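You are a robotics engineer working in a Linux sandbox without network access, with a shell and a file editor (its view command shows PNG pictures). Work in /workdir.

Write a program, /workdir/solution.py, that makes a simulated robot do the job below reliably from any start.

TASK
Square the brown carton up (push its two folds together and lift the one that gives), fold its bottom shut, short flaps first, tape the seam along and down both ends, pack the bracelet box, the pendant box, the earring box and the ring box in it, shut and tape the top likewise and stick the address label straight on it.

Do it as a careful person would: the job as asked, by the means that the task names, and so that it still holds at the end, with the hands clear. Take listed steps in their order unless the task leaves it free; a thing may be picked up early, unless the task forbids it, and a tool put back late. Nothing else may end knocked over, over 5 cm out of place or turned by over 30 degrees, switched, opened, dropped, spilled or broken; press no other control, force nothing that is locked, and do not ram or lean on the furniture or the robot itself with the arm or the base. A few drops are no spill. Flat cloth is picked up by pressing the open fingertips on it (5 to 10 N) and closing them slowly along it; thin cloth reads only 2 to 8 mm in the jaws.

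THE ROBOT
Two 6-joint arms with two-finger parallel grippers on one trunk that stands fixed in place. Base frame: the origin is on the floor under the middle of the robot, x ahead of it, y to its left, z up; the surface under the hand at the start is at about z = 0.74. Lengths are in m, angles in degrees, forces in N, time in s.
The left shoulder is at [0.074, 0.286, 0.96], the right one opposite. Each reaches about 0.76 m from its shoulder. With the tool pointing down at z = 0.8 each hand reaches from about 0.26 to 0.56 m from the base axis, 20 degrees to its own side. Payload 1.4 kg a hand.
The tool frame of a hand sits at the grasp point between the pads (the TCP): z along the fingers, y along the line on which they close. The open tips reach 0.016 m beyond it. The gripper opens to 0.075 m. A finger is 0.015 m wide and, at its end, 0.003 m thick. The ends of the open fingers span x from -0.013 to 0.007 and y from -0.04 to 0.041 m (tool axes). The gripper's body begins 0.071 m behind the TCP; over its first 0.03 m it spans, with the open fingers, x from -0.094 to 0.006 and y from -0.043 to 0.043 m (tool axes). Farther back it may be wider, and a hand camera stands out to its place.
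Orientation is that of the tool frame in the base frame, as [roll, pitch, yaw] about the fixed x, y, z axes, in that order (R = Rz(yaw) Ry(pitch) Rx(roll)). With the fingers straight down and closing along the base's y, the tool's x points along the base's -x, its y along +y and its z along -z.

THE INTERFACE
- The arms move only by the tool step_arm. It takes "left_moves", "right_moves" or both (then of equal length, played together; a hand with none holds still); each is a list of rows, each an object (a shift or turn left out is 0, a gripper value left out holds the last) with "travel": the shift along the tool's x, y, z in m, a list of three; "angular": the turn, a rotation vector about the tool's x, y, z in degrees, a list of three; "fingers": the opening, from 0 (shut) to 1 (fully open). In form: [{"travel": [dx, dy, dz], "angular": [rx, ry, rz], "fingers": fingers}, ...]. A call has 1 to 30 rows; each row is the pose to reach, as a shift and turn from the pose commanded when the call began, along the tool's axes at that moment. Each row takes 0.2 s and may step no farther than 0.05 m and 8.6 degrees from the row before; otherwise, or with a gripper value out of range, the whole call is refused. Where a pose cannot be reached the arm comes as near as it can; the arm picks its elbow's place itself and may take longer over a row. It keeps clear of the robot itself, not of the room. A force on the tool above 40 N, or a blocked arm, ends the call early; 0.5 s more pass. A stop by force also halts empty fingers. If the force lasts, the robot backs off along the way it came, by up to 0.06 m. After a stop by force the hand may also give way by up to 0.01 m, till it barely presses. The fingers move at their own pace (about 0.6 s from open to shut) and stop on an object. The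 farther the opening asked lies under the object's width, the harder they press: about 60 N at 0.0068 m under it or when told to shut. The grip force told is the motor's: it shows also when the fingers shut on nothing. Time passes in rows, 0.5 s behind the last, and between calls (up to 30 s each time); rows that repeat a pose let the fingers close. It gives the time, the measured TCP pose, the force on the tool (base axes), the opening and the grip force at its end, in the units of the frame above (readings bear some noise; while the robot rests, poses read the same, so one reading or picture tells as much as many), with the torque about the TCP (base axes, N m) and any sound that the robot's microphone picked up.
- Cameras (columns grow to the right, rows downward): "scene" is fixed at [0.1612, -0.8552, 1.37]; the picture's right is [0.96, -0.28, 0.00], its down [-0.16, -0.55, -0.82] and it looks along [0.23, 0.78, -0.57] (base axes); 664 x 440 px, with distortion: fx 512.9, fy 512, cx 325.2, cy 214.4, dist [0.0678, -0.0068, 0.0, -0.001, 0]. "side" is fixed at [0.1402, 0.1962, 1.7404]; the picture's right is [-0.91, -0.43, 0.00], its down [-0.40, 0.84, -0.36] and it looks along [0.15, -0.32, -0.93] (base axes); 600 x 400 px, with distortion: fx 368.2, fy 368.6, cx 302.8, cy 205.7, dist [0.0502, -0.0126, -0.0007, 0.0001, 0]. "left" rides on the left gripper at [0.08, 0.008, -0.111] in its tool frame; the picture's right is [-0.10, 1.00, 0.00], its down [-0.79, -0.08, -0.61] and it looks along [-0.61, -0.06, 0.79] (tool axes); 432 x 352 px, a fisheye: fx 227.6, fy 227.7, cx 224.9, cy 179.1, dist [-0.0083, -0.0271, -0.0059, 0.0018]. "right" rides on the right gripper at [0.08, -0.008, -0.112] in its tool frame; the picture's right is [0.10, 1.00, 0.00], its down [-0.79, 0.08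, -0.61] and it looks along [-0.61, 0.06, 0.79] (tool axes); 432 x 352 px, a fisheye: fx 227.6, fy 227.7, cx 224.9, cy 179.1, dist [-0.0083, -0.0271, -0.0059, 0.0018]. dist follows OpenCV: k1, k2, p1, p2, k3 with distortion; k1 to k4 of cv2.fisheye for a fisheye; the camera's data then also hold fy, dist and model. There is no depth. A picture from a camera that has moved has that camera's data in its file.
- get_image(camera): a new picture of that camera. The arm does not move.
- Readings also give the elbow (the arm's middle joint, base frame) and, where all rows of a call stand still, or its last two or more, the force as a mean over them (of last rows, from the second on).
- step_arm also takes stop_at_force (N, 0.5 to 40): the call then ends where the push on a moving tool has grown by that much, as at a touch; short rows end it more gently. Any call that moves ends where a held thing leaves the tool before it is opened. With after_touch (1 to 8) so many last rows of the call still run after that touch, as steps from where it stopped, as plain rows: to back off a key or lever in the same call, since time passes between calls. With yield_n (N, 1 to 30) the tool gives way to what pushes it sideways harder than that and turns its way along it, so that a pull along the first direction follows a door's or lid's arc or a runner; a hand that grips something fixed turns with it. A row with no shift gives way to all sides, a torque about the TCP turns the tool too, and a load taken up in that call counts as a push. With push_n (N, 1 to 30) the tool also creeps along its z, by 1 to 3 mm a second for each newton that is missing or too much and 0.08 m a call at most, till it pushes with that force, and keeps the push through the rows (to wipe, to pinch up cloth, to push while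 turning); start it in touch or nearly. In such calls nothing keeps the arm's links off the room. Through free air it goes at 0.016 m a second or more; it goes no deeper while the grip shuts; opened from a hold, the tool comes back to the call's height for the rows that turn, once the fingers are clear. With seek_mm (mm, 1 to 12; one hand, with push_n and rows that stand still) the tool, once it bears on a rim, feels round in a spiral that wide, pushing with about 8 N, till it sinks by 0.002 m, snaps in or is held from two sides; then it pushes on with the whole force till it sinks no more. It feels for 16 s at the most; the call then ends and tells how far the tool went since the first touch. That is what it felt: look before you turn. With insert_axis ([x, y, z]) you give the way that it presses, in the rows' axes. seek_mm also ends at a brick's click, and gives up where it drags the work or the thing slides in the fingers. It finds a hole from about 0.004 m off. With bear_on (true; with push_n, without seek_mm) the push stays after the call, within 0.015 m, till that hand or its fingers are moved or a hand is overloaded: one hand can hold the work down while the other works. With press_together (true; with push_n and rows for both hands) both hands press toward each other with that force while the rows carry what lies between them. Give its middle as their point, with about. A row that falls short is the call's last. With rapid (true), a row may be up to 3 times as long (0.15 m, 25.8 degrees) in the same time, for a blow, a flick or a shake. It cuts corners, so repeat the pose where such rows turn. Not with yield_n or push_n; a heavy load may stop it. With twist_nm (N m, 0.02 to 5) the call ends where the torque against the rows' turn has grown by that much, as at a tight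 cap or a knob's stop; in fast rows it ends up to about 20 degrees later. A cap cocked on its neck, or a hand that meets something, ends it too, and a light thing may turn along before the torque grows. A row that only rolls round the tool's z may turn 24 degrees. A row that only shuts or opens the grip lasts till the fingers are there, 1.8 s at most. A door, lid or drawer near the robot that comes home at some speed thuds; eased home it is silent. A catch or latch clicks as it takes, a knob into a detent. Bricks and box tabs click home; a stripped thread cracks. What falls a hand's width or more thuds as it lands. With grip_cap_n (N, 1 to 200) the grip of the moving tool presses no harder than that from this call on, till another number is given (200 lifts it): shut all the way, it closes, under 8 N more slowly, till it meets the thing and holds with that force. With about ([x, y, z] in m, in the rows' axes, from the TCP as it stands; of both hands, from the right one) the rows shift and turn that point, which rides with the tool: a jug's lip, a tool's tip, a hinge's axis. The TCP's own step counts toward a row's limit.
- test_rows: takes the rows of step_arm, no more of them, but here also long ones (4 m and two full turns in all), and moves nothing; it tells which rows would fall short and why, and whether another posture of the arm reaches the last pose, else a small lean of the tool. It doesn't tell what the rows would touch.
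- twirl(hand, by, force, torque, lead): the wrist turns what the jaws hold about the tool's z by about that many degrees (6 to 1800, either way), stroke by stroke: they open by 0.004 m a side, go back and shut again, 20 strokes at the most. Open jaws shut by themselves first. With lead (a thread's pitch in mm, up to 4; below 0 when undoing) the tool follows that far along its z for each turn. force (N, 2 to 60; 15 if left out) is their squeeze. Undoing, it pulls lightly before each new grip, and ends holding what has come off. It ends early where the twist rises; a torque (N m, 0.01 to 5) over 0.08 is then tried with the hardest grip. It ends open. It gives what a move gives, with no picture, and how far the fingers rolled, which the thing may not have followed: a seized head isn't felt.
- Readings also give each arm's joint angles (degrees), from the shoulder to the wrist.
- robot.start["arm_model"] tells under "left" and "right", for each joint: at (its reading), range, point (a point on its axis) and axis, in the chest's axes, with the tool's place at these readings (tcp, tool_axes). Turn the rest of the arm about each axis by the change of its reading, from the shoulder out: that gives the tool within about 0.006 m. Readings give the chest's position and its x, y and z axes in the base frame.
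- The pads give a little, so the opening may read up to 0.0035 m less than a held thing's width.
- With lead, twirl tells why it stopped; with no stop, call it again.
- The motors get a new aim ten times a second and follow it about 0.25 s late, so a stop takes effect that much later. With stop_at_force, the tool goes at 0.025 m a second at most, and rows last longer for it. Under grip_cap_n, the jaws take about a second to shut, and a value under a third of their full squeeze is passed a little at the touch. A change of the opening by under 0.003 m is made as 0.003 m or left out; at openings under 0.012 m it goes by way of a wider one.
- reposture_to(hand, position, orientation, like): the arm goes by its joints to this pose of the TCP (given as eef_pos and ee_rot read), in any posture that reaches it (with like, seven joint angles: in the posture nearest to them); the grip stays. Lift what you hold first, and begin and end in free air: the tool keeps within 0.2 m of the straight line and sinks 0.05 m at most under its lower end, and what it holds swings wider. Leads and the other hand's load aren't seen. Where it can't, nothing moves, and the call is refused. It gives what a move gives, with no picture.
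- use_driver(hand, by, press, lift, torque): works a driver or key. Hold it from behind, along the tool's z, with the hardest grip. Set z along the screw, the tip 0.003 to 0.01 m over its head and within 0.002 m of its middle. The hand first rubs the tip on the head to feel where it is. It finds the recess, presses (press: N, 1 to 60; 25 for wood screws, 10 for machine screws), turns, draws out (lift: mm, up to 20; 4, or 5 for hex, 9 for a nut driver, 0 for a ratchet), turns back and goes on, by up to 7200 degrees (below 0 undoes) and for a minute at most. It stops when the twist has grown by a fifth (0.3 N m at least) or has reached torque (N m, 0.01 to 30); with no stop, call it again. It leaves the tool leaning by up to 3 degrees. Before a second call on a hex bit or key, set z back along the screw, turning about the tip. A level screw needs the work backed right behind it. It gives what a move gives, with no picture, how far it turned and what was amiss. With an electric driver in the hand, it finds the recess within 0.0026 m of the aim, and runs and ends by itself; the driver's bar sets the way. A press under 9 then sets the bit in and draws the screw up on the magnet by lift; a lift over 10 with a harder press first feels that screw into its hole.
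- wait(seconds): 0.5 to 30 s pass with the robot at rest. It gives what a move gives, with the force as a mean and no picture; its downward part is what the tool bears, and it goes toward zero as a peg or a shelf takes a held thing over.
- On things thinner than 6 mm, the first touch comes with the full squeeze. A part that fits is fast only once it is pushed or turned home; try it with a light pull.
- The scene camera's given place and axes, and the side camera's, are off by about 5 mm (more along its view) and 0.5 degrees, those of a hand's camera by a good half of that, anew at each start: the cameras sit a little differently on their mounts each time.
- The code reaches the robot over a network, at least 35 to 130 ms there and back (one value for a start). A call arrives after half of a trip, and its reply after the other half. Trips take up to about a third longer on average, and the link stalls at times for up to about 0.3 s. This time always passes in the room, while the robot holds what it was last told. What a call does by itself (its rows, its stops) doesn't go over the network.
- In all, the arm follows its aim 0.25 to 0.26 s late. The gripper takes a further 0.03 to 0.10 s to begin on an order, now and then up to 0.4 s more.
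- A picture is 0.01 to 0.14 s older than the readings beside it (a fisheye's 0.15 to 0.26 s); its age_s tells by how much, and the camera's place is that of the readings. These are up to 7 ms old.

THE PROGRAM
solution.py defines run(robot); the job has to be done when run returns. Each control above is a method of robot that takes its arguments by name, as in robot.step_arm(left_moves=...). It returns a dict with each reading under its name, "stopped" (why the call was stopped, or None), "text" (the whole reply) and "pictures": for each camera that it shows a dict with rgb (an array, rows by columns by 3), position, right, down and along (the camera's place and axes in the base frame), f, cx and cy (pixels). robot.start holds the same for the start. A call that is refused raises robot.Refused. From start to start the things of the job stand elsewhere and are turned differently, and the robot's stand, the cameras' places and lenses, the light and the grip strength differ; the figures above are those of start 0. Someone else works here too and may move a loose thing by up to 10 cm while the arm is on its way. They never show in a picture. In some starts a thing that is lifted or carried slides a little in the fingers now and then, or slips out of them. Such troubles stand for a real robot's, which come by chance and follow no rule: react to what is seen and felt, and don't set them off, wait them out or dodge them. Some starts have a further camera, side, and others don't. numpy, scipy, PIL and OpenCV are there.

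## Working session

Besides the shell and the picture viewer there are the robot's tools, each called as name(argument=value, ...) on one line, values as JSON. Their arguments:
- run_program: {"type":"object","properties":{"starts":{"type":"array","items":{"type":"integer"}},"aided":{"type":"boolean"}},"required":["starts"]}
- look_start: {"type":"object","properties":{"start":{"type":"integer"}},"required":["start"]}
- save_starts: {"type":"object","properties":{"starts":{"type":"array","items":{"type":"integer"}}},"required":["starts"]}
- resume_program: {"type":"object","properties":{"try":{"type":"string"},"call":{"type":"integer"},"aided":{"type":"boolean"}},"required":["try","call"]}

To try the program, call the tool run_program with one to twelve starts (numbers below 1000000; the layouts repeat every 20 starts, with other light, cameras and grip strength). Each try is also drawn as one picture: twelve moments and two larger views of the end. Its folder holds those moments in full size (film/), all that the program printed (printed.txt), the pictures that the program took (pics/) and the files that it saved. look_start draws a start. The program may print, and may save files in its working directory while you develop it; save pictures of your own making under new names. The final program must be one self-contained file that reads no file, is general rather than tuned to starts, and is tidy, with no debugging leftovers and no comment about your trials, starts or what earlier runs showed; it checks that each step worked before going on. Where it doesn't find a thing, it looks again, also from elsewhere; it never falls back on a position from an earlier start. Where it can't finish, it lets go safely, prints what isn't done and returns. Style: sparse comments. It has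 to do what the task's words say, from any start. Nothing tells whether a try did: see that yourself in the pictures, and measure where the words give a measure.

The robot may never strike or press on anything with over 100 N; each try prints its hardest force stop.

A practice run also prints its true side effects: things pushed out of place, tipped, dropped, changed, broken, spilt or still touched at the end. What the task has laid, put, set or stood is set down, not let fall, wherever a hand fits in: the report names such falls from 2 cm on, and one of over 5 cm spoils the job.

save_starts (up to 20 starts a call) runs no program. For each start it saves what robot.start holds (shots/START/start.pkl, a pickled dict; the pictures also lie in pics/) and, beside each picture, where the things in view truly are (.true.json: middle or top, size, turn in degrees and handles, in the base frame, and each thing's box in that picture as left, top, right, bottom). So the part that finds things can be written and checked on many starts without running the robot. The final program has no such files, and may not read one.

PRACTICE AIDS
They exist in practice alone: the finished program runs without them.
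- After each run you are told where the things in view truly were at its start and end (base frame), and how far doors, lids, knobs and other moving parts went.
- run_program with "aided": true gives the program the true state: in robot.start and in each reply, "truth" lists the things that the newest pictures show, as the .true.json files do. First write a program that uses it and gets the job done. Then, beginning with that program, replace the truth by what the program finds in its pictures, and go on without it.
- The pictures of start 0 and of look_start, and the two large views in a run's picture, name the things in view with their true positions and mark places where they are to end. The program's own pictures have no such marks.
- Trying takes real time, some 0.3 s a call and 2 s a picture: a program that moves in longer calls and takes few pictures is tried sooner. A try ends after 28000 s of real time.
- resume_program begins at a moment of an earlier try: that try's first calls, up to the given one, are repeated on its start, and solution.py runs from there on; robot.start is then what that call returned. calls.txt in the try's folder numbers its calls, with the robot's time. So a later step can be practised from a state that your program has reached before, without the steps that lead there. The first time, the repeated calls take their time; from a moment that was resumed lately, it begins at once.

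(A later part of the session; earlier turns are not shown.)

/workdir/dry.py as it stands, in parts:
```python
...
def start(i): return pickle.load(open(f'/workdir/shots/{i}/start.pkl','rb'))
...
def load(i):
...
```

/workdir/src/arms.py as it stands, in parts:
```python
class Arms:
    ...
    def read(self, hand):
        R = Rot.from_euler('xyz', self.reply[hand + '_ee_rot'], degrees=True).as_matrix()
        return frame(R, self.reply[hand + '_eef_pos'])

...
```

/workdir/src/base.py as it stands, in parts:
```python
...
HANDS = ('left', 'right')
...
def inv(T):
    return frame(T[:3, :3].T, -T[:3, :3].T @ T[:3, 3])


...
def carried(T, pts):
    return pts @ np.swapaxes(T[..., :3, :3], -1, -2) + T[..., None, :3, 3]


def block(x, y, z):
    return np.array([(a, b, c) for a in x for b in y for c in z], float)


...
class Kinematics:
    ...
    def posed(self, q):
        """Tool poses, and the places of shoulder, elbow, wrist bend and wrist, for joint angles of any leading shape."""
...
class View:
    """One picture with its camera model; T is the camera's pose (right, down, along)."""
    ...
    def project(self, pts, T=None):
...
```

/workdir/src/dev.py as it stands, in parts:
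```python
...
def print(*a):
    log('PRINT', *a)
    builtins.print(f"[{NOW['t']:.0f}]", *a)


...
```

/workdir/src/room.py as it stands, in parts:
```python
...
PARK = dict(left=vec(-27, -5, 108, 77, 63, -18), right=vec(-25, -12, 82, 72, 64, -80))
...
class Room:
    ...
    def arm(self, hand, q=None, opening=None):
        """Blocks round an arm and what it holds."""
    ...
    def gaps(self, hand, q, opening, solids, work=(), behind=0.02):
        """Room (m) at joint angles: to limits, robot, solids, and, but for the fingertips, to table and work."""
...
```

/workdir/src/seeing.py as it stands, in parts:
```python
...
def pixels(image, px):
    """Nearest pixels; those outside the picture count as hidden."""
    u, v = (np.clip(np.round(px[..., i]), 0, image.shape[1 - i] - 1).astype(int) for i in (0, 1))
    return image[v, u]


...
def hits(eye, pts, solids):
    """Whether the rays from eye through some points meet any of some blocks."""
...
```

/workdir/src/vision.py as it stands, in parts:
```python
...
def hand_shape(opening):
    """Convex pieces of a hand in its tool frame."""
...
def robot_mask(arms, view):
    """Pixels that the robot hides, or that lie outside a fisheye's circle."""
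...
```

```bash
cd /workdir; cat src/folding.py src/taping.py
```

```text
FINE = skin(hand_shape(0.003), 0.008)
NEAR, RIGHT, FAR, LEFT = range(4)


def sprung(angle):
    """Where a flap comes to rest after it was held at an angle."""
    return 0.68 * (angle - 16.5)


def hinge(S, k, angle=0.0):
    """Frame of flap k of the mouth S: x along its crease, z along the flap."""
    R = turn(Z, 90 * k)
    return S @ frame(R @ turn(X, -angle), R @ (vec(0, -0.10175, -0.004) if k % 2 else vec(0, -0.07175, 0)))


def flap(S, k, angle=0.0):
    return solid(hinge(S, k, angle) @ frame(p=(0, 0, FLAP / 2)), (LONG, WIDE)[k % 2] - 0.005, BOARD, FLAP)


def wall(S, k):
    return solid(hinge(S, k) @ frame(p=(0, 0, -0.08)), (LONG, WIDE)[k % 2], BOARD, 0.16)


def edge_grip(s, lean, side):
    return tool((s, 0, FLAP - 0.014), turn(Y, lean) @ -Z, side * turn(Y, lean) @ X)


def pinch_flap(room, plan):
    arms = room.arms
    carton, paths = room.approach('carton', plan, 0.03)
    (hand, path), = paths.items()
    arms.go(**{hand: path[1]}, speed=0.1)
    arms.grip(hand, 0)
    require(arms.holds(hand, BOARD), 'the flap was missed')
    return carton, hand, path


def bend(room, k):
    """Takes flap k by its edge and turns it inwards; a long flap is pressed down so that it gets past the short ones."""
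    arms, most = room.arms, 52 if k % 2 else 80

    def plan(carton):
        S, folds, reach = carton.mouth, carton.folds, (LONG, WIDE)[k % 2] / 2 - 0.016
        grips = np.array([edge_grip(s, lean, side) for s in np.linspace(-reach, reach, 9) for lean in range(-90, 91, 10) for side in (1, -1)
                          if (abs(lean) <= 50 if k % 2 else abs(lean) >= 50 and s * np.sign(lean) == reach)])
        angles = np.r_[folds[k], np.linspace(folds[k], most, 7), sprung(most), sprung(most)]
        poses = np.array([hinge(S, k, a) for a in angles]) @ grips[:, None]
        poses[:, 0, :3, 3] += 0.05 * Z
        poses[:, -1, :3, 3] += 0.04 * hinge(S, k, sprung(most))[:3, 2] + 0.015 * Z - 0.03 * poses[:, -1, :3, 2]
        shut = carried(poses, FINE)
        beside = [flap(S, j, folds[j]) for j in range(4) if (j - k) % 2] + [wall(S, j) for j in range(4)]
        free = np.min([gap_to(shut[:, :7], beside).min((1, 2)), gap_to(shut, [flap(S, (k + 2) % 4, folds[k - 2])]).min((1, 2)) - 0.008,
                       gap_to(carried(hinge(S, k) @ grips, hand_skin(0.03, 0.049)), [flap(S, k)]).min(-1)], axis=0)
        return easiest(room, poses, 1.5 * free, 'fold a flap')

    carton, hand, path = pinch_flap(room, plan)
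    heavy = k % 2 == 0 and min(carton.folds[1::2]) < 84
    for T, force in zip(path[2:8], (6, 18, 18, 12, 6, 6) if heavy else [6] * 6):
        arms.go(**{hand: T}, speed=0.05, spin=15, hold=7 if force == 18 else 1, push={hand: -force * Z})
    folded = close(arms.pose(hand), path[7], 0.015, 10)
    arms.go(**{hand: path[8]}, speed=0.05, spin=20, push={hand: 0 * Z})
    arms.grip(hand, 0.03)
    arms.go(**{hand: path[9]}, speed=0.1)
    require(folded, 'the flap does not fold')
    room.things['carton'] = carton.folded({k: sprung(most) - 5 * (k % 2 == 0)})


def push_plan(room, carton, hand, k, most):
    """Poses in which two fingertips, coming down outside a short flap, push it over."""
    S, start = carton.mouth, min(carton.folds[k], 70)
    styles = [(first, last, aside) for first in (5, 15, 25, 35) for last in (38, 44) for aside in (-16, -8, 0, 8, 16)]
    paths = []
    for first, last, aside in styles:
        path = []
        for angle in np.r_[start - 15, np.linspace(start, most, 8)]:
            lean = np.interp(angle, (20, 80, 110, 150), (first, last, last, 24))
            R = hinge(S, k)[:3, :3] @ turn(Y, np.interp(angle, (20, 80), (aside, 0))) @ turn(X, lean)
            T, H = tool((0, 0, 0), R @ -Z, R @ -Y), hinge(S, k, angle)
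            tips, touch = at(T, [(-0.006, 0, 0.016), (0.007, 0, 0.016)]), np.interp(angle, (25, 90), (0.056, 0.045))
            path.append(shifted(T, at(H, (0, -BOARD / 2, touch)) - tips[(tips @ H[:3, 1]).argmax()]))
        paths.append([shifted(path[0], 0.05 * Z)] + path)
    gaps = room.ease(hand, np.array(paths), 0.04, room.solids('carton') + [flap(S, NEAR), flap(S, FAR)]).min(1)
    return choose(paths, np.minimum(gaps, 0.012) + [first / 20000 - abs(aside) / 4000 for first, _, aside in styles], 'push the flaps in')


def fold_pair(room):
    """Pushes both short flaps far in at once, so that the carton stays between the hands and the flaps stay down."""
    arms, empty = room.arms, room.things['carton'].height == HIGH
    most = 162 if empty else 156
    carton, paths = room.approach('carton', lambda c: {h: push_plan(room, c, h, k, most) for h, k in zip(HANDS, (LEFT, RIGHT))}, 0.04)
    arms.go(**{h: p[1] for h, p in paths.items()}, speed=0.1, hold=1)
    arms.correct(*HANDS)
    for i in range(3, 10):
        arms.go(**{h: p[i] for h, p in paths.items()}, speed=0.04, hold=1)
    arms.wait(15)
    folded = all(arms.pose(h)[2, 3] < p[7][2, 3] for h, p in paths.items())
    arms.go(**{h: p[8] for h, p in paths.items()}, speed=0.05)
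    arms.go(**{h: [p[7], p[6], p[5], shifted(p[5], 0.05 * Z)] for h, p in paths.items()}, speed=0.08)
    room.things['carton'] = carton.folded(dict.fromkeys((LEFT, RIGHT), 88 if empty else 78))
    require(folded, 'the short flaps do not go in')


def slide(room, station):
    """Takes a long flap by its edge and slides the standing carton to a station."""
    arms = room.arms

    def plan(carton):
        S, folds, goal = carton.mouth, carton.folds, carton.moved(station).mouth
        grips = np.array([edge_grip(s, lean, side) for s in np.linspace(-0.08, 0.08, 5) for lean in range(-70, 71, 10) for side in (1, -1)])
        poses, free = [], []
        for k in (NEAR, FAR):
            card = [flap(S, j, folds[j]) for j in range(4) if j != k] + [wall(S, j) for j in range(4)]
            held = hinge(S, k, folds[k]) @ grips
            free.append(np.minimum(gap_to(carried(held, hand_skin(0.03, 0.049)), [flap(S, k, folds[k])]).min(-1),
                                   gap_to(carried(held, hand_skin(0.03)), card).min(-1)))
            poses.append(np.array([hinge(blend(S, goal, s), k, folds[k]) @ frame(p=Z * 0.05 * (i in (0, 6)))
                                   for i, s in enumerate((0, 0, 0.25, 0.5, 0.75, 1, 1))]) @ grips[:, None])
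        poses, free = np.concatenate(poses), np.concatenate(free)
        poses[:, (0, -1), :3, 3] += 0.025 * Z - 0.02 * poses[:, (0, -1), :3, 2]
        return easiest(room, poses, 2 * free * (free > 0.003), 'slide the carton')

    for _ in range(3):
        if close(room.things['carton'].T, station, 0.016, 7):
            return
        carton, hand, path = pinch_flap(room, plan)
        arms.go(**{hand: path[2:-1]}, speed=0.06, spin=20, hold=1)
        room.things['carton'] = carton.moved(station)
        arms.grip(hand, 0.03)
        arms.go(**{hand: path[-1]}, speed=0.1, hold=1)
        room.see('carton', hand)
    require(close(room.things['carton'].T, station, 0.025, 10), 'the carton does not slide to its place')
ROLLER = vec(0.141, -0.05, 0.029)
HANDLE = tool((-0.05, -0.018, 0.027), turn(Y, -18) @ -Z, X)


def gun_pose(S, x, z, tilt):
    """The gun's pose, with its roller at (x, z) of the mouth S and its length tilted from the way it goes."""
    R = turn(Y, tilt) @ np.column_stack([-X, -Z, -Y])
    return S @ frame(R, vec(x, 0, z) - R @ ROLLER)


def stroke_poses(S):
    return np.array([gun_pose(S, *p) for p in ((0.135, -0.055, -65), (0.06, 0.014, -85), (0, 0.014, -102), (-0.05, 0.014, -118),
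                                               (-0.09, 0.014, -132), (-0.116, -0.056, -137), (-0.17, -0.05, -115))])


def gun_room(room, poses):
    """Room for the right hand on its way down to the gun's handle, for poses of any leading shape."""
    poses = np.repeat(poses[..., None, :, :], 2, -3)
    poses[..., 0, :3, 3] -= 0.09 * poses[..., 0, :3, 2]
    return room.ease('right', poses, 0.06, room.solids('tape gun')).min(-1)


def take_gun(room, grip=HANDLE, lift=0.12):
    """Picks the gun up by its handle; the jaws turn it a little where the wrist cannot roll far enough."""

    def plan(gun):
        angles = np.arange(-16, 17, 4)
        poses = np.array([gun.T @ frame(turn(Z, a) @ grip[:3, :3], grip[:3, 3]) for a in angles])
        pose = choose(poses, np.minimum(gun_room(room, poses), 0.008) - np.abs(angles) / 5000, 'take the tape gun')
        return dict(right=[shifted(pose, -back * pose[:3, 2]) for back in (0.09, 0.02, 0)])

    arms = room.arms
    gun, paths = room.approach('tape gun', plan, 0.06)
    _, near, pose = paths['right']
    arms.go(right=near, speed=0.1, hold=1)
    arms.settle('right')
    arms.go(right=pose, speed=0.04, hold=1)
    arms.grip('right', 0)
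    require(arms.holds('right', 0.022), 'the tape gun was missed')
    room.attach('right', gun, grip)
    room.stations['tape gun'] = pose @ inv(grip)
    arms.load['right'] = 6.5, at(inv(grip), (0.03, 0, 0.029))
    arms.go(right=shifted(pose, lift * Z), speed=0.08, hold=1)


def return_gun(room):
    arms, pose = room.arms, room.stations['tape gun'] @ room.held['right'][1]
    if arms.told('right')[2, 3] > pose[2, 3] + 0.03:
        room.travel('right', shifted(pose, 0.1 * Z), rate=25)
    arms.go(right=shifted(pose, 0.018 * Z), speed=0.07, spin=20, hold=1)
    arms.settle('right')
    arms.go(right=pose, speed=0.03, hold=1)
    room.detach('right')
    arms.press(right=0)
    arms.grip('right', 0.06)
    arms.go(right=shifted(pose, -0.09 * pose[:3, 2]), speed=0.1, hold=1)


def move_gun(room, goal):
    """Carries the gun low over the table, with the wrist the other way round than for taping."""
    for _ in range(3):
        gun = room.things['tape gun']
        if close(gun.T, goal, 0.02, 8):
            return
        grips = np.array([tool(HANDLE[:3, 3], turn(Y, -tilt) @ -Z, -X) for tilt in range(-10, 21, 5)])
        gaps = np.minimum(gun_room(room, gun.T @ grips), gun_room(room, goal @ grips))
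        free = gap_to(carried(grips, hand_skin(0.06, 0.02)), gun.moved(np.eye(4)).bulk()).min(-1)
        take_gun(room, choose(grips, np.minimum(gaps, free), 'move the tape gun'), 0.018)
        room.stations['tape gun'] = goal
        return_gun(room)
        room.see('tape gun', 'right')
    raise Failed('the tape gun does not come to its place')


def holster(room):
    """A place for the gun, near where it lies, that is out of the carton's way and where it is easy to take."""
    gun = room.things['tape gun']
    moves = block(np.arange(-0.06, 0.061, 0.02), np.arange(-0.2, 0.001, 0.02), range(0, 46, 5))
    places = np.array([on_table(*(vec(*gun.T[:2, 3], yaw_of(gun.T)) + m)) for m in moves])
    pts = carried(places, skin(gun.extent()))
    gaps = np.min([gun_room(room, places @ HANDLE), room.inside(pts).min(-1), np.full(len(moves), 0.02)], axis=0)
    cost = np.linalg.norm(moves / (1, 1, 400), axis=1) / 50 + np.maximum(pts[..., 1].max(-1) + 0.43, 0) / 10
    return places[np.argmax(gaps - cost)]


def straddle(S, z):
    return fingertip(S, (-0.035, 0, z), turn(Y, -35) @ -Z, -X)


def shut_long_flaps(room):
    """Brings the left fingers down astride both half-bent flaps, and holds them shut."""
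    arms = room.arms
    carton, _ = room.approach('carton', lambda c: dict(left=[straddle(c.mouth, 0.095)]), 0.075)
    S = carton.mouth
    arms.go(left=straddle(S, 0.08), hold=1)
    arms.settle('left')
    for z, opening, force in ((0.04, 0.075, 0), (0.025, 0.05, 5), (0.002, 0.03, 10), (0.002, 0.03, 20)):
        arms.go(left=straddle(S, z), speed=0.05, hold=1, fingers=opening, push=dict(left=-force * Z))
    require(arms.pose('left')[2, 3] < straddle(S, 0.016)[2, 3], 'the long flaps do not shut')
    room.things['carton'] = carton.folded(dict.fromkeys(range(4), 90))
    room.glimpse('carton', 'left')


def hold_aside(room, S):
    """Moves the left hand to press on the far flap, clear of the gun's way."""
    arms = room.arms
    turns = [turn(Z, bearing) @ turn(Y, -lean) @ turn(Z, roll)
             for bearing in range(-90, -44, 15) for lean in (50, 60, 70, 80) for roll in range(-180, 180, 30)]
    poses = np.array([[fingertip(S, (x, 0.056, z), R @ -Z, R @ -X) for z in (0.03, 0.007)] for R in turns for x in (0, 0.025)])
    right = [s for T in stroke_poses(S)[1:-1] @ HANDLE for s in room.arm('right', arms.solve('right', T)[0], 0.022)]
    gaps = room.ease('left', poses, 0.0, room.solids('carton') + right, room.things['carton'].bulk(), 0.03).min(1)
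    above, pose = choose(poses, gaps, 'hold the carton')
    arms.press(left=0)
    arms.go(left=shifted(arms.told('left'), 0.05 * Z), speed=0.08)
    room.travel('left', above, 0.0)
    arms.settle('left')
    arms.go(left=pose, speed=0.04, hold=1)
    arms.press(left=20)


class Stroke:
    """Guides the gun's roller in short steps round the mouth S, making up for what it lags."""

    def __init__(self, arms, S, grip):
        self.arms, self.S, self.grip, self.lead = arms, S, grip, np.zeros(3)

    def step(self, x, z, tilt, force, steered, speed=0.03, hold=0):
        """Force (along, up) is pressed with; steered tells in which of the two the roller's place is corrected."""
        S, aside = self.S, 0.004
        gun = shifted(gun_pose(S, x, z, tilt), S[:3, :3] @ (self.lead + aside * Y))
        T, force = gun @ self.grip, S[:3, :3] @ vec(force[0], 0, force[1])
        self.arms.go(right=T, speed=speed, spin=20, hold=hold, push=dict(right=np.r_[force, np.cross(at(gun, ROLLER) - T[:3, 3], force)]))
        miss = vec(x, aside, z) - at(inv(S) @ self.arms.pose('right') @ inv(self.grip), ROLLER)
        self.lead = np.clip(self.lead + 0.45 * miss * (steered[0], 1, steered[1]), -0.025, 0.025)

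    def stuck(self):
        """How often tape was heard to come off the roll since the last call, and whether it was heard to part."""
        sounds, self.arms.heard = ' '.join(self.arms.heard), []
        return sounds.count('rip'), 'snap' in sounds

    def up_the_wall(self):
        self.step(0.135, -0.055, -65, (0, 0), (0, 0), 0.06, 2)
        self.arms.settle('right')
        self.lead[:] = 0
        self.stuck()
        self.step(0.116, -0.055, -65, (-8, 0), (0, 0), hold=3)
        for z in (-0.045, -0.035, -0.025, -0.015, -0.007):
            self.step(0.116, z, -65, (-8, 0), (0, 0.6))
        require(self.stuck()[0], 'the tape does not take')
        for x, z, tilt in ((0.116, -0.005, -65), (0.118, 0.017, -68), (0.1, 0.019, -72), (0.088, 0.015, -75)):
            self.step(x, z, tilt, (0, 0), (z > 0, z > 0))
        self.lead[2] = 0
        for x, force in ((0.087, 5), (0.085, 12), (0.078, 12), (0.069, 12), (0.06, 12)):
            self.step(x, 0.013, -85 + 300 * (x - 0.06), (0, -force), (1, 0), 0.02, 1)

    def along_the_top(self):
        for x in np.arange(0.05, -0.091, -0.01):
            self.step(x, 0.013, np.interp(x, (-0.09, 0.06), (-132, -85)), (0, -12), (1, 0))
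        for x, z in ((-0.091, 0.013), (-0.105, 0.017), (-0.121, 0.011), (-0.121, -0.004), (-0.118, -0.014)):
            self.step(x, z, -135, (0, 0), (1, x < -0.1))
        rips, parted = self.stuck()
        return rips > 5 and not parted

    def down_and_cut(self):
        self.lead[0] = 0
        self.step(-0.116, -0.015, -136, (4, 0), (0, 1), 0.02, 1)
        for z in (-0.016, -0.024, -0.032, -0.04, -0.048, -0.056):
            self.step(-0.116, z, -137, (8, 0), (0, 1), 0.02, 1)
        rips, parted = self.stuck()
        for tilt in (-128, -120, -113):
            if not parted:
                self.step(-0.118, -0.056, tilt, (8, 0), (0, 1), 0.02)
                parted = self.stuck()[1]
        for x, z in ((-0.12, -0.056), (-0.135, -0.056), (-0.15, -0.05), (-0.17, -0.03), (-0.18, 0)):
            self.step(x, z, -120, (0, 0), (0, 1))
        return rips > 0


def tape(room):
    arms = room.arms
    take_gun(room)
    room.travel('right', gun_pose(room.things['carton'].mouth, 0.16, -0.03, -68) @ HANDLE, rate=25)
    shut_long_flaps(room)
    require(arms.holds('right', 0.022), 'the tape gun has slipped')
    stroke = Stroke(arms, room.things['carton'].mouth, HANDLE)
    stroke.up_the_wall()
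    hold_aside(room, stroke.S)
    whole = stroke.along_the_top() & stroke.down_and_cut()
    arms.press(left=0)
    arms.go(left=shifted(arms.told('left'), 0.04 * Z), speed=0.08)
    room.park(['left'])
    return_gun(room)
    room.park()
    require(whole, 'the tape has not stuck all the way')
    require(min(room.see('carton').folds[::2]) > 80, 'the flaps have not stayed shut')
```

```bash
cd /workdir; cat src/labelling.py src/job.py; cat log.sh dall.sh; ls runs | tail -8
```

```text
def pinch(pitch, aside, side):
    """Tool pose, seen from the label's face, with one finger over and one under its free end."""
    return fingertip(np.eye(4), (-0.035, 0, 0), turn(Z, aside) @ turn(Y, pitch) @ X, side * turn(Z, aside) @ Y)


def label_place(carton):
    """Lengthwise in the middle of the far long flap."""
    return carton.mouth @ frame(p=(0, 0.037, 0.002))


def peel(room):
    arms, styles = room.arms, [(aside, side) for aside in (-15, 0, -30, 15) for side in (1, -1)]
    way = [(-0.05, 0, 0.02), (0, 0, 0), (0, 0, 0.015), (0, 0, 0.04), (-0.01, 0, 0.07), (-0.03, 0, 0.1)]
    chosen = []

    def plan(label):
        room.things['feeder'] = Feeder('feeder', label.T)
        face, goal = label.T @ frame(p=label.height * Z), label_place(room.things['carton'])
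        poses = np.array([[face @ shifted(pinch(15, *s), d) for d in way] for s in styles])
        laying = np.array([[goal @ shifted(pinch(30, *s), d) for d in ((0, 0, 0.09), (0, 0, 0.006), (-0.07, 0, 0.06))] for s in styles])
        gaps = np.minimum(room.ease('left', poses, 0.03, room.solids('label')).min(1), 0.008)
        gaps = np.minimum(gaps, room.ease('left', laying, 0.012, room.solids('label', 'carton')).min(1))
        chosen[:] = choose(styles, gaps, 'take the label')
        return dict(left=poses[styles.index(tuple(chosen))])

    room.see('label')
    _, paths = room.approach('label', plan, 0.03)
    path = paths['left']
    arms.go(left=path[1], speed=0.04, hold=1)
    arms.settle('left')
    arms.grip('left', 0)
    for T in path[2:]:
        arms.go(left=T, speed=0.04, hold=1)
    ahead = at(arms.pose('left') @ inv(pinch(25, *chosen)), block((-0.01, 0.005, 0.02), (-0.015, 0, 0.015), (0,)))
    require(tint_at(room.pictures('left'), 'label', ahead) > 0.25, 'the label has not come off')
    room.attach('left', Label(np.eye(4), 0.001), pinch(30, *chosen))


def stick(room):
    """Lays the label on the carton, holds it with the right hand while the left lets go, and dabs it down."""
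    arms, grip = room.arms, room.held['left'][1]
    carton, _ = room.approach('carton', lambda c: dict(left=[shifted(label_place(c) @ grip, 0.09 * Z)]), None)
    place = label_place(carton)
    dab = lambda x, z: fingertip(place, (x, 0, z), (-0.3, 0.5, -1), (0.6, -1, 0))
    for z in (0.05, 0.03, 0.015, 0.006):
        arms.go(left=shifted(place @ grip, z * Z), speed=0.03, hold=1)
        if z > 0.04:
            arms.settle('left')
    room.travel('right', dab(0.03, 0.05), 0.0)
    arms.settle('right')
    arms.go(right=dab(0.03, 0.002), speed=0.04, hold=1)
    arms.press(right=8)
    arms.grip('left', 0.012)
    room.detach('left')
    room.things['label'] = Label(carton.T @ inv(carton.mouth) @ place @ frame(p=-0.002 * Z), carton.height + 0.003)
    arms.go(left=place @ shifted(grip, vec(-0.04, 0, 0.012)), speed=0.03, hold=1)
    arms.go(left=place @ shifted(grip, vec(-0.07, 0, 0.06)), speed=0.08)
    room.park(['left'])
    for x in (0.005, -0.02, -0.04, None):
        arms.press(right=0)
        arms.go(right=shifted(arms.told('right'), 0.025 * Z), speed=0.06, hold=1)
        if x is not None:
            arms.go(right=[dab(x, 0.02), dab(x, 0.002)], speed=0.04, hold=1)
            arms.press(right=8)
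    room.park()


def put_label(room):
    if 'left' not in room.held and room.things['label'].height == FEEDER:
        peel(room)
    if 'left' in room.held:
        stick(room)
    carton = room.see('carton')
    label = fit(room.things['label'], room.pictures(every=True), [])
    there = inv(carton.T) @ label.T
    require(label.colour > 0.3 and np.abs(there[:2, 3]).max() < 0.06, 'the label is not on the carton')
    require(abs(wrap(yaw_of(there), 180)) < 10, 'the label is not straight')
def plan_stations(room):
    """Chooses where the carton is to stand for folding, packing and taping."""
    fixed, foot = room.solids('carton', *BOXES), skin(Standing(np.eye(4), LOW).extent())
    moves = block(np.arange(-0.02, 0.081, 0.01), np.arange(-0.08, 0.121, 0.01), (0,))
    cost = np.linalg.norm(moves, axis=1) / 12
    for name, x, y, yaw in (('folding', 0.39, -0.15, -90), ('packing', 0.4, -0.15, -65), ('taping', 0.4, -0.17, -40)):
        spots = np.array([shifted(on_table(x, y, yaw), d) for d in moves])
        pts = carried(spots, foot)
        gaps = np.minimum(room.inside(pts).min(-1), gap_to(pts, fixed).min(-1) - 0.025)
        if name == 'taping':
            lying = landing(np.eye(4))
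            guns = spots[:, None] @ np.concatenate([stroke_poses(frame(p=height * Z)) for height in (HIGH, LOW)])
            gaps = np.min([gaps, gap_to(carried(spots @ lying.T, skin(lying.extent())), fixed).min(-1) - 0.015,
                           room.arms.solve('right', guns @ HANDLE)[1].min(-1) / 250,
                           gap_to(carried(guns, skin(room.things['tape gun'].extent())), room.things['feeder'].bulk()).min((1, 2))], axis=0)
            for i in np.argsort(cost - np.minimum(gaps, 0.012))[:60]:
                gaps[i] = min(gaps[i], tipping_plan(room, spots[i], fixed)[0]) + 1
            gaps -= 1
        room.stations[name] = choose(spots, np.minimum(gaps, 0.012) - cost + 0.01, 'stand the carton')


def station_zone(room):
    """Blocks round the places that the carton takes up at and between its stations."""
    folding, packing, taping = (room.stations[name] for name in ('folding', 'packing', 'taping'))
    stands = [folding, packing, taping, blend(folding, taping, 0.5), blend(landing(taping).T, packing @ frame(turn(Z, 180)), 0.5)]
    return [solid(T, 0.228, 0.178, 0.3) for T in stands] + landing(taping).bulk()


def back_off(room, hand):
    """Stops pressing, opens a hand that carries nothing, and draws it away from whatever it touches."""
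    arms = room.arms
    arms.press(**{hand: 0})
    if hand not in room.held:
        arms.grip(hand, min(arms.width(hand) + 0.02, 0.075))
    T = arms.told(hand)
    ways = np.array([shifted(T, up * Z - back * T[:3, 2]) for up, back in ((0.07, 0), (0.05, 0.04), (0.02, 0.05), (0.03, 0), (0, 0.001))])
    gaps = room.ease(hand, ways, arms.width(hand), room.solids() + room.arm(other(hand)))
    arms.go(**{hand: ways[np.argmax(np.where(arms.solve(hand, ways)[1] > 0, gaps, -1))]}, speed=0.06, hold=1)


def recover(room):
    """Frees the hands after a step has gone wrong, and sets down what they carry, but for the label."""
    arms = room.arms
    for hand, (thing, _) in list(room.held.items()):
        if thing.name != 'label' and arms.width(hand) < 0.012:
            room.detach(hand)
    for hand in HANDS:
        for action in (lambda: back_off(room, hand), lambda: arms.resync(hand)):
            with suppress(Failed, arms.robot.Refused):
                action()
    for hand, (thing, grip) in list(room.held.items()):
        if thing.name == 'tape gun':
            room.park(['left'])
            return_gun(room)
        elif thing.name in BOXES:
            places = free_places(room, thing, station_zone(room))[0]
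            places = np.concatenate([places, places @ frame(turn(Z, 180))])
            put(room, hand, choose(places, reachable(room, hand, places @ grip, thing), f'put the {thing.name} down'))
    room.park()


def attempt(room, step, *arguments, tries=3):
    for left in reversed(range(tries)):
        try:
            return step(room, *arguments)
        except (Failed, room.arms.robot.Refused) as trouble:
            print(f'{step.__name__}: {trouble}')
            with suppress(Failed, room.arms.robot.Refused):
                recover(room)
            if not left:
                raise Failed(trouble)


def fold_shut(room):
    attempt(room, slide, room.stations['folding'])
    for k in (RIGHT, LEFT):
        attempt(room, bend, k)
    attempt(room, fold_pair)
    attempt(room, slide, room.stations['folding'])
    for k in (FAR, NEAR):
        attempt(room, bend, k)
    attempt(room, slide, room.stations['taping'])


def prepare(room):
    attempt(room, take_stock)
    room.stations['home'] = room.things['tape gun'].T
    attempt(room, move_gun, holster(room))
    plan_stations(room)


def square_up(room):
    attempt(room, square)
    attempt(room, stand_up, room.stations['packing'], False)


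def turn_over(room):
    attempt(room, tip_over)
    attempt(room, stand_up, room.stations['packing'], True)


def tidy_up(room):
    attempt(room, move_gun, room.stations['home'])
    room.park()


STEPS = [('find the things', prepare), ('square the carton up', square_up),
         ('fold the bottom shut', fold_shut), ('tape the bottom', lambda room: attempt(room, tape)),
         ('turn the carton over', turn_over),
         *[(f'pack the {name}', lambda room, name=name: attempt(room, pack, name, tries=4)) for name in BOXES],
         ('fold the top shut', fold_shut), ('tape the top', lambda room: attempt(room, tape)),
         ('stick the label on', lambda room: attempt(room, put_label)),
         ('put the tape gun back', tidy_up)]


def run(robot):
    room = Bench(Arms(robot))
    for i, (_, step) in enumerate(STEPS):
        try:
            step(room)
        except Failed as trouble:
            print(f'Stopped, as {trouble}. Not done: ' + ', '.join(name for name, _ in STEPS[i:]) + '.')
            return
    print('The carton is packed, taped and labelled.')
#!/bin/bash
# log.sh RUNPREFIX [regex] [width]
for d in /workdir/runs/$1*; do echo "## $(basename $d)"; grep -E "${2:-^[0-9]+ (==|PRINT|BAD|TIGHT|CAL)}" $d/log.txt | sed 's/  */ /g; s/\[ /[/g' | cut -c1-${3:-190}; done
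#!/bin/bash
# dall.sh layouts... : dry run on two cores
cd /workdir; rm -f /tmp/fail_*.png; a=(); b=(); k=0
for i in "$@"; do if ((k%2)); then b+=($i); else a+=($i); fi; ((k++)); done
python3 dry.py ${a[@]} > /tmp/d1.txt 2>&1 & python3 dry.py ${b[@]} > /tmp/d2.txt 2>&1; wait
cat /tmp/d1.txt /tmp/d2.txt | sed 's/\[ /[/g; s/  */ /g' | sort -n
072_start0
072_start13
072_start17
072_start2
072_start6
072_start9
073_start13
073_start17
```

```bash
cd /workdir; cat dry.py | head -120; python3 - <<'E'
import pickle
for i in range(20):
    s=pickle.load(open(f'shots/{i}/start.pkl','rb'))
    print(i,[ (c,[round(x,2) for x in s['pictures'][c]['position']]) for c in s['pictures'] if c not in('left','right')])
E
```

```text
import pickle, sys, time, builtins, traceback, faulthandler, os
os.environ['OMP_NUM_THREADS']=os.environ['OPENBLAS_NUM_THREADS']='1'
faulthandler.dump_traceback_later(560, exit=True)
for _p in open('/workdir/PARTS').read().split(): exec(compile(open(f'/workdir/src/{_p}.py').read(),f'/workdir/src/{_p}.py','exec'))
np.set_printoptions(precision=3,suppress=True,linewidth=200)
LAY=pickle.load(open('/workdir/layouts.pkl','rb'))
def start(i): return pickle.load(open(f'/workdir/shots/{i}/start.pkl','rb'))
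def true_things(i):
    import glob,json
    T={}
    for f in glob.glob(f'/workdir/shots/{i}/pics/*.true.json'):
        for t in json.load(open(f))['things']: T[t['name']]=t
    return T
LOG=[]; V='-v' in sys.argv
def where():
    f=sys._getframe(2); names=[]
    while f:
        n=f.f_code.co_name
        if f.f_code.co_filename[13:-3] in ('boxes','squaring','turning','folding','taping','labelling','job') and n[0]!='<' and n not in('attempt','run'): names.append(n)
        f=f.f_back
    return names[0] if names else '?'
class Dry(Arms):
    def __init__(s,r):
        s.w=dict.fromkeys(HANDS,0.075); s.t=0; s.q=None; super().__init__(r); s.q=dict(s.aim)
    def joints(s,h): return s.q[h] if s.q else Arms.joints(s,h)
    def width(s,h): return s.w[h]
    def holds(s,h,t): s.w[h]=t; return True
    def wait(s,t=0.5): s.t+=t
    def resync(s,h): pass
    def play(s,paths,fingers=None,push=None,**o):
        n=max(map(len,paths.values())); s.t+=0.2*n+0.6
        if fingers: s.w.update(fingers)
        for i in range(0,n):
            for h,p in paths.items(): s.aim[h]=s.q[h]=p[min(i,len(p)-1)]
            if i%3==0 or i==n-1:
                for h in paths:
                    own=[t.name for t in ROOM.things.values() if t.name=='carton']
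                    g=ROOM.gaps(h,s.q[h][None],s.w[h],ROOM.arm(other(h)),behind=0.03)[0]
                    if g<-0.002: LOG.append(f'!{where()}:{h[0]}{g*1e3:.0f}')
_choose=choose
def choose(o,g,what):
    m=np.max(g) if len(g) else -1
    if V or m<0.004: LOG.append(f'[{what} {m*1e3:.0f}]')
    return _choose(o,g,what)
Bench.see=lambda s,n,*h,instead=(): s.things[n]
Bench.glimpse=lambda s,n,*h: True
Bench.seen_grip=lambda s,h: s.held[h][1]
Bench.pictures=lambda s,*h,every=False: []
in_carton=lambda r,n: True
Stroke.stuck=lambda s:(9,False)
_tint_at=tint_at; tint_at=lambda v,n,p: 1.0 if p.ndim==2 else TABLEMAP
def fit(t,*a): t.colour=1; return t
for _n in ('relay','drag','move_gun'):
    def _w(f):
        def g(room,*a,**k):
            r=f(room,*a,**k); n=a[0] if f.__name__=='relay' else 'carton' if f.__name__=='drag' else 'tape gun'
            LOG.append(f"{n[:3]}>{room.things[n].T[0,3]*100:.0f},{room.things[n].T[1,3]*100:.0f},{yaw_of(room.things[n].T):.0f}"); return r
        return g
    globals()[_n]=_w(globals()[_n])
def load(i):
    global ROOM,TABLEMAP
    class R0: start=globals()['start'](i); Refused=KeyError
    ROOM=room=Bench(Dry(R0)); L=LAY[i]; TABLEMAP=L['table']; T=true_things(i)
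    room.arms.swing(**PARK)
    room.things={'carton':Lying(L['carton'],2),'tape gun':Gun('tape gun',L['tape gun']),'label':Label(L['label'],FEEDER),'feeder':Feeder('feeder',L['label'])}
    for n,z in BOXES.items():
        t=T.get(n); room.things[n]=Box(n,on_table(*t['centre'][:2],t['yaw']+90*(t['size'][1]>t['size'][0])) if t else L[n],z)
    room.map_table([]); return room
def top(room,zone=(),dots=(),text='',S=420):
    im=np.full((int(0.7*S),int(1.15*S),3),60,np.uint8)
    px=lambda p:np.round(np.stack([(0.48-p[...,1])*S,(0.78-p[...,0])*S],-1)).astype(np.int32)
    for p in GRID[room.inland>0]: cv2.circle(im,tuple(px(p).tolist()),3,(170,170,170),-1)
    for T,h in zone: cv2.polylines(im,[cv2.convexHull(px(at(inv(T),cuboid(2*h))))],True,(0,200,255),1)
    col={'carton':(60,110,170),'tape gun':(0,0,220),'feeder':(30,30,30),'label':(255,255,255),'bracelet box':(40,130,0),'pendant box':(160,40,20),'earring box':(220,240,250),'ring box':(60,20,130)}
    for n in col:
        if n in room.things:
            for e in room.things[n].extent(): cv2.fillConvexPoly(im,cv2.convexHull(px(at(room.things[n].T,e))),col[n])
    for p in dots: cv2.circle(im,tuple(px(p).tolist()),1,(255,0,255),-1)
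    for y in (0.3,-0.3):
        cv2.circle(im,tuple(px(vec(0.06,y)).tolist()),int(0.475*S),(0,255,0),1)
    cv2.putText(im,text,(5,20),0,0.6,(255,255,255),2); return im
_fp=free_places; LAST=None
def free_places(room,box,zone=()):
    p,e=_fp(room,box,zone); global LAST; LAST=(box,zone,p,e); return p,e
def shot(room,i):
    box,zone,p,e=LAST or (room.things['carton'],(),np.zeros((0,4,4)),np.zeros(0))
    im=top(room,zone,p[:,:3,3],f'{i} {box.name}',S=440)
    for q in p[e>0.008]: cv2.circle(im,(int((0.48-q[1,3])*440),int((0.78-q[0,3])*440)),3,(0,255,0),-1)
    cv2.imwrite(f'/tmp/fail_{i:02d}.png',im)
if __name__=='__main__':
  for i in [int(a) for a in sys.argv[1:] if a.isdigit()]:
    room=load(i); LOG.clear(); LAST=None; t0=time.time(); F=room.things['carton'].T
    print=lambda *a: LOG.append('<'+' '.join(map(str,a))+'>')
    try:
        take_stock=lambda r:None
        for name,step in STEPS: step(room)
    except Failed as e: LOG.append('FAILED '+name); shot(room,i)
    except Exception: LOG.append(traceback.format_exc()[-700:])
    out=[]
    for l in LOG:
        if l[0]=='!' and out and out[-1].split(':')[0]==l.split(':')[0]: out[-1]=max(out[-1],l,key=lambda s:int(s.split('-')[-1]))
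        elif l not in out[-6:]: out.append(l)
    builtins.print(i,F[:2,3].round(2),f'sim {room.arms.t:.0f}s cpu {time.time()-t0:.0f}s',*out,flush=True)
0 [('scene', [np.float64(0.16), np.float64(-0.86), np.float64(1.37)]), ('side', [np.float64(0.14), np.float64(0.2), np.float64(1.74)])]
1 [('scene', [np.float64(0.66), np.float64(0.56), np.float64(1.59)]), ('side', [np.float64(0.18), np.float64(0.28), np.float64(2.12)])]
2 [('scene', [np.float64(0.72), np.float64(0.38), np.float64(1.56)]), ('side', [np.float64(0.16), np.float64(0.22), np.float64(1.75)])]
3 [('scene', [np.float64(0.12), np.float64(-0.65), np.float64(1.56)]), ('side', [np.float64(0.11), np.float64(0.28), np.float64(1.79)])]
4 [('scene', [np.float64(0.04), np.float64(0.51), np.float64(1.66)]), ('side', [np.float64(-0.06), np.float64(0.02), np.float64(2.14)])]
5 [('scene', [np.float64(0.24), np.float64(-0.73), np.float64(1.44)]), ('side', [np.float64(0.54), np.float64(-0.12), np.float64(1.8)])]
6 [('scene', [np.float64(0.38), np.float64(-0.7), np.float64(1.39)]), ('side', [np.float64(0.67), np.float64(0.15), np.float64(1.72)])]
7 [('scene', [np.float64(0.07), np.float64(-0.66), np.float64(1.55)]), ('side', [np.float64(0.02), np.float64(-0.05), np.float64(2.14)])]
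8 [('scene', [np.float64(0.07), np.float64(-0.9), np.float64(1.84)]), ('side', [np.float64(0.14), np.float64(0.23), np.float64(1.83)])]
9 [('scene', [np.float64(0.21), np.float64(-0.49), np.float64(1.6)]), ('side', [np.float64(0.55), np.float64(-0.02), np.float64(1.77)])]
10 [('scene', [np.float64(0.01), np.float64(-0.73), np.float64(1.48)]), ('side', [np.float64(0.16), np.float64(-0.03), np.float64(1.78)])]
11 [('scene', [np.float64(0.15), np.float64(0.57), np.float64(1.69)]), ('side', [np.float64(0.22), np.float64(-0.03), np.float64(1.89)])]
12 [('scene', [np.float64(0.14), np.float64(-0.62), np.float64(1.5)]), ('side', [np.float64(0.15), np.float64(0.28), np.float64(1.81)])]
13 [('scene', [np.float64(0.14), np.float64(0.63), np.float64(1.5)]), ('side', [np.float64(0.52), np.float64(0.03), np.float64(1.77)])]
14 [('scene', [np.float64(-0.04), np.float64(-1.0), np.float64(1.64)]), ('side', [np.float64(0.11), np.float64(0.15), np.float64(1.78)])]
15 [('scene', [np.float64(0.67), np.float64(0.58), np.float64(1.65)]), ('side', [np.float64(0.03), np.float64(0.06), np.float64(1.81)])]
16 [('scene', [np.float64(0.03), np.float64(-0.83), np.float64(1.38)]), ('side', [np.float64(0.22), np.float64(-0.18), np.float64(1.81)])]
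17 [('scene', [np.float64(-0.07), np.float64(-0.96), np.float64(1.61)]), ('side', [np.float64(0.19), np.float64(0.29), np.float64(1.86)])]
18 [('scene', [np.float64(0.09), np.float64(-0.68), np.float64(1.44)]), ('side', [np.float64(0.21), np.float64(-0.04), np.float64(1.78)])]
19 [('scene', [np.float64(0.2), np.float64(0.55), np.float64(1.69)]), ('side', [np.float64(0.17), np.float64(0.06), np.float64(2.2)])]
```

```bash
cd /workdir; cat > /tmp/park.py <<'E'
exec(open('/workdir/dry.py').read().split("if __name__")[0])
room=load(0); A=room.arms
eyes=[[np.array(p['position']) for c,p in start(i)['pictures'].items() if c not in HANDS] for i in range(20)]
P=np.vstack([block(np.linspace(.3,.53,5),np.linspace(-.32,.03,6),(0.75,0.9)),block(np.linspace(.27,.6,4),np.linspace(.08,.28,3),(0.76,)),block((.3,.4,.5),(-.55,-.42),(0.77,))])
C=block(np.linspace(.3,.53,5),np.linspace(-.32,.03,6),(0.75,0.88))
rng=np.random.default_rng(0)
for hand in HANDS:
    view=View(A.robot.start['pictures'][hand]); view.name,view.hands,view.T=hand,{hand:(None,0.075)},A.mount[hand]
    shown=~robot_mask(A,view); shown[[0,-1]]=False; shown[:,[0,-1]]=False
    q=rng.uniform((-75,-40,50,20,45,-95),(20,25,130,84,135,95),(20000,6)).round()
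    q=np.vstack([PARK[hand],q])
    T=A.kin[hand].posed(q)[0]; cs=carried(T,np.vstack(hand_shape(0.075))); lo,hi=cs.min(1),cs.max(1)
    ok=(lo[:,2]>0.97)&(lo[:,2]<1.12)&(hi[:,0]<0.47)&(T[:,2,2]<-0.5)&((lo[:,1]>0.13) if hand=='left' else (hi[:,1]<-0.36))&(np.abs(cs[...,1]).max(1)<0.66)&(lo[:,0]>0.1); ok[0]=True
    q,T=q[ok],T[ok]
    ok=room.gaps(hand,q,0.075,[])>0.03; ok[0]=True; q,T=q[ok][:900],T[ok][:900]
    seen=pixels(shown,view.project(carried(np.linalg.inv(T@A.mount[hand]),C),np.eye(4))).mean(1)
    occ=np.zeros((len(q),20,2))
    for k in range(len(q)):
        S=[(a,b+0.008) for a,b in room.arm(hand,q[k],0.075)]
        for i in range(20):
            occ[k,i]=[hits(e,P,S).mean() for e in eyes[i]]
    cost=occ[...,0]+0.5*occ[...,1]+0.12*(1-seen[:,None])+0.0003*np.abs(q-PARK[hand]).mean(1)[:,None]
    print(hand,len(q),'now',occ[0,:,0].round(1),occ[0,:,1].round(1),seen[0])
    ch=[0]
    for _ in range(2):
        cur=cost[ch].min(0); ch.append(int((np.minimum(cost,cur)**2).sum(1).argmin()))
        k=ch[-1]; print(q[k],T[k,:3,3],'seen',seen[k].round(2))
        b=cost[ch].argmin(0); print('   pick',b,'\n   ',occ[np.array(ch)[b],np.arange(20),0].round(1),'\n   ',occ[np.array(ch)[b],np.arange(20),1].round(1))
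E
timeout 500 python3 /tmp/park.py
```

```text
left 900 now [0.  0.  0.  0.  0.2 0.  0.  0.  0.  0.  0.  0.1 0.  0.7 0.  0.  0.  0.  0.  0.1] [0. 0. 0. 0. 0. 0. 0. 0. 0. 0. 0. 0. 0. 0. 0. 0. 0. 0. 0. 0.] 1.0
[-51. -11. 118.  52.  49. -59.] [0.299 0.467 0.987] seen 0.87
   pick [0 0 0 0 1 0 0 0 0 0 0 1 0 1 0 0 0 0 0 1] 
    [0.  0.  0.  0.  0.1 0.  0.  0.  0.  0.  0.  0.  0.  0.1 0.  0.  0.  0.  0.  0. ] 
    [0. 0. 0. 0. 0. 0. 0. 0. 0. 0. 0. 0. 0. 0. 0. 0. 0. 0. 0. 0.]
[-31. -14. 112.  67.  62. -41.] [0.289 0.376 1.007] seen 1.0
   pick [0 2 0 2 1 0 0 0 0 0 0 1 2 1 0 0 0 2 0 1] 
    [0.  0.  0.  0.  0.1 0.  0.  0.  0.  0.  0.  0.  0.  0.1 0.  0.  0.  0.  0.  0. ] 
    [0. 0. 0. 0. 0. 0. 0. 0. 0. 0. 0. 0. 0. 0. 0. 0. 0. 0. 0. 0.]
right 572 now [0.1 0.  0.  0.7 0.  0.5 0.3 0.5 0.6 0.7 0.1 0.  0.6 0.  0.2 0.  0.  0.1 0.3 0. ] [0.  0.  0.  0.  0.  0.  0.  0.  0.  0.  0.  0.  0.  0.  0.  0.  0.1 0.  0.  0. ] 0.95
[-54. -27. 130.  40.  55. -80.] [ 0.278 -0.498  1.006] seen 0.72
   pick [0 0 0 1 0 1 1 1 1 1 0 0 1 0 0 0 0 0 0 0] 
    [0.1 0.  0.  0.2 0.  0.2 0.  0.4 0.2 0.1 0.1 0.  0.2 0.  0.2 0.  0.  0.1 0.3 0. ] 
    [0.  0.  0.  0.  0.  0.  0.  0.  0.  0.  0.  0.  0.  0.  0.  0.  0.1 0.  0.  0. ]
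[-33.  -3.  84.  51. 114.  87.] [ 0.396 -0.551  1.156] seen 0.0
   pick [0 0 0 1 0 1 1 1 1 1 0 0 1 0 0 0 0 0 2 0] 
    [0.1 0.  0.  0.2 0.  0.2 0.  0.4 0.2 0.1 0.1 0.  0.2 0.  0.2 0.  0.  0.1 0.  0. ] 
    [0.  0.  0.  0.  0.  0.  0.  0.  0.  0.  0.  0.  0.  0.  0.  0.  0.1 0.  0.  0. ]
```

```bash
cd /workdir; sed -i 's/(-75,-40,50,20,45,-95),(20,25,130,84,135,95),(20000,6)/(-100,-45,50,20,35,-100),(20,25,135,84,135,95),(40000,6)/; s/(lo\[:,0\]>0.1)/(lo[:,0]>-0.02)/; s/0.12\*(1-seen/0.1*(1-seen/; s/\[:900\]/[:1500]/g' /tmp/park.py; timeout 550 python3 /tmp/park.py
```

```text
left 1500 now [0.  0.  0.  0.  0.2 0.  0.  0.  0.  0.  0.  0.1 0.  0.7 0.  0.  0.  0.  0.  0.1] [0. 0. 0. 0. 0. 0. 0. 0. 0. 0. 0. 0. 0. 0. 0. 0. 0. 0. 0. 0.] 1.0
[-80. -28. 109.  79.  47. -98.] [0.177 0.494 1.081] seen 0.98
   pick [0 0 0 0 1 0 0 0 0 0 0 1 0 1 0 0 0 0 0 1] 
    [0. 0. 0. 0. 0. 0. 0. 0. 0. 0. 0. 0. 0. 0. 0. 0. 0. 0. 0. 0.] 
    [0. 0. 0. 0. 0. 0. 0. 0. 0. 0. 0. 0. 0. 0. 0. 0. 0. 0. 0. 0.]
[-40. -14. 101.  74.  64. -48.] [0.277 0.426 1.055] seen 0.98
   pick [0 2 0 2 1 0 0 0 0 0 0 1 2 1 0 0 0 2 0 1] 
    [0. 0. 0. 0. 0. 0. 0. 0. 0. 0. 0. 0. 0. 0. 0. 0. 0. 0. 0. 0.] 
    [0. 0. 0. 0. 0. 0. 0. 0. 0. 0. 0. 0. 0. 0. 0. 0. 0. 0. 0. 0.]
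right 1500 now [0.1 0.  0.  0.7 0.  0.5 0.3 0.5 0.6 0.7 0.1 0.  0.6 0.  0.2 0.  0.  0.1 0.3 0. ] [0.  0.  0.  0.  0.  0.  0.  0.  0.  0.  0.  0.  0.  0.  0.  0.  0.1 0.  0.  0. ] 0.95
[-84. -34. 127.  58.  45. -96.] [ 0.17  -0.522  1.034] seen 0.75
   pick [0 0 0 1 0 1 1 1 1 1 0 0 1 0 0 0 0 0 1 0] 
    [0.1 0.  0.  0.  0.  0.  0.  0.  0.  0.  0.1 0.  0.  0.  0.2 0.  0.  0.1 0.1 0. ] 
    [0.  0.  0.  0.  0.  0.  0.  0.  0.  0.  0.  0.  0.  0.  0.  0.  0.1 0.  0.  0. ]
[-28.   5.  67.  71.  75. -65.] [ 0.407 -0.479  1.149] seen 0.85
   pick [0 0 0 1 0 1 1 1 1 1 2 0 1 0 2 0 0 2 2 0] 
    [0.1 0.  0.  0.  0.  0.  0.  0.  0.  0.  0.  0.  0.  0.  0.1 0.  0.  0.1 0.1 0. ] 
    [0.  0.  0.  0.  0.  0.  0.  0.  0.  0.  0.  0.  0.  0.  0.  0.  0.1 0.  0.  0. ]
```

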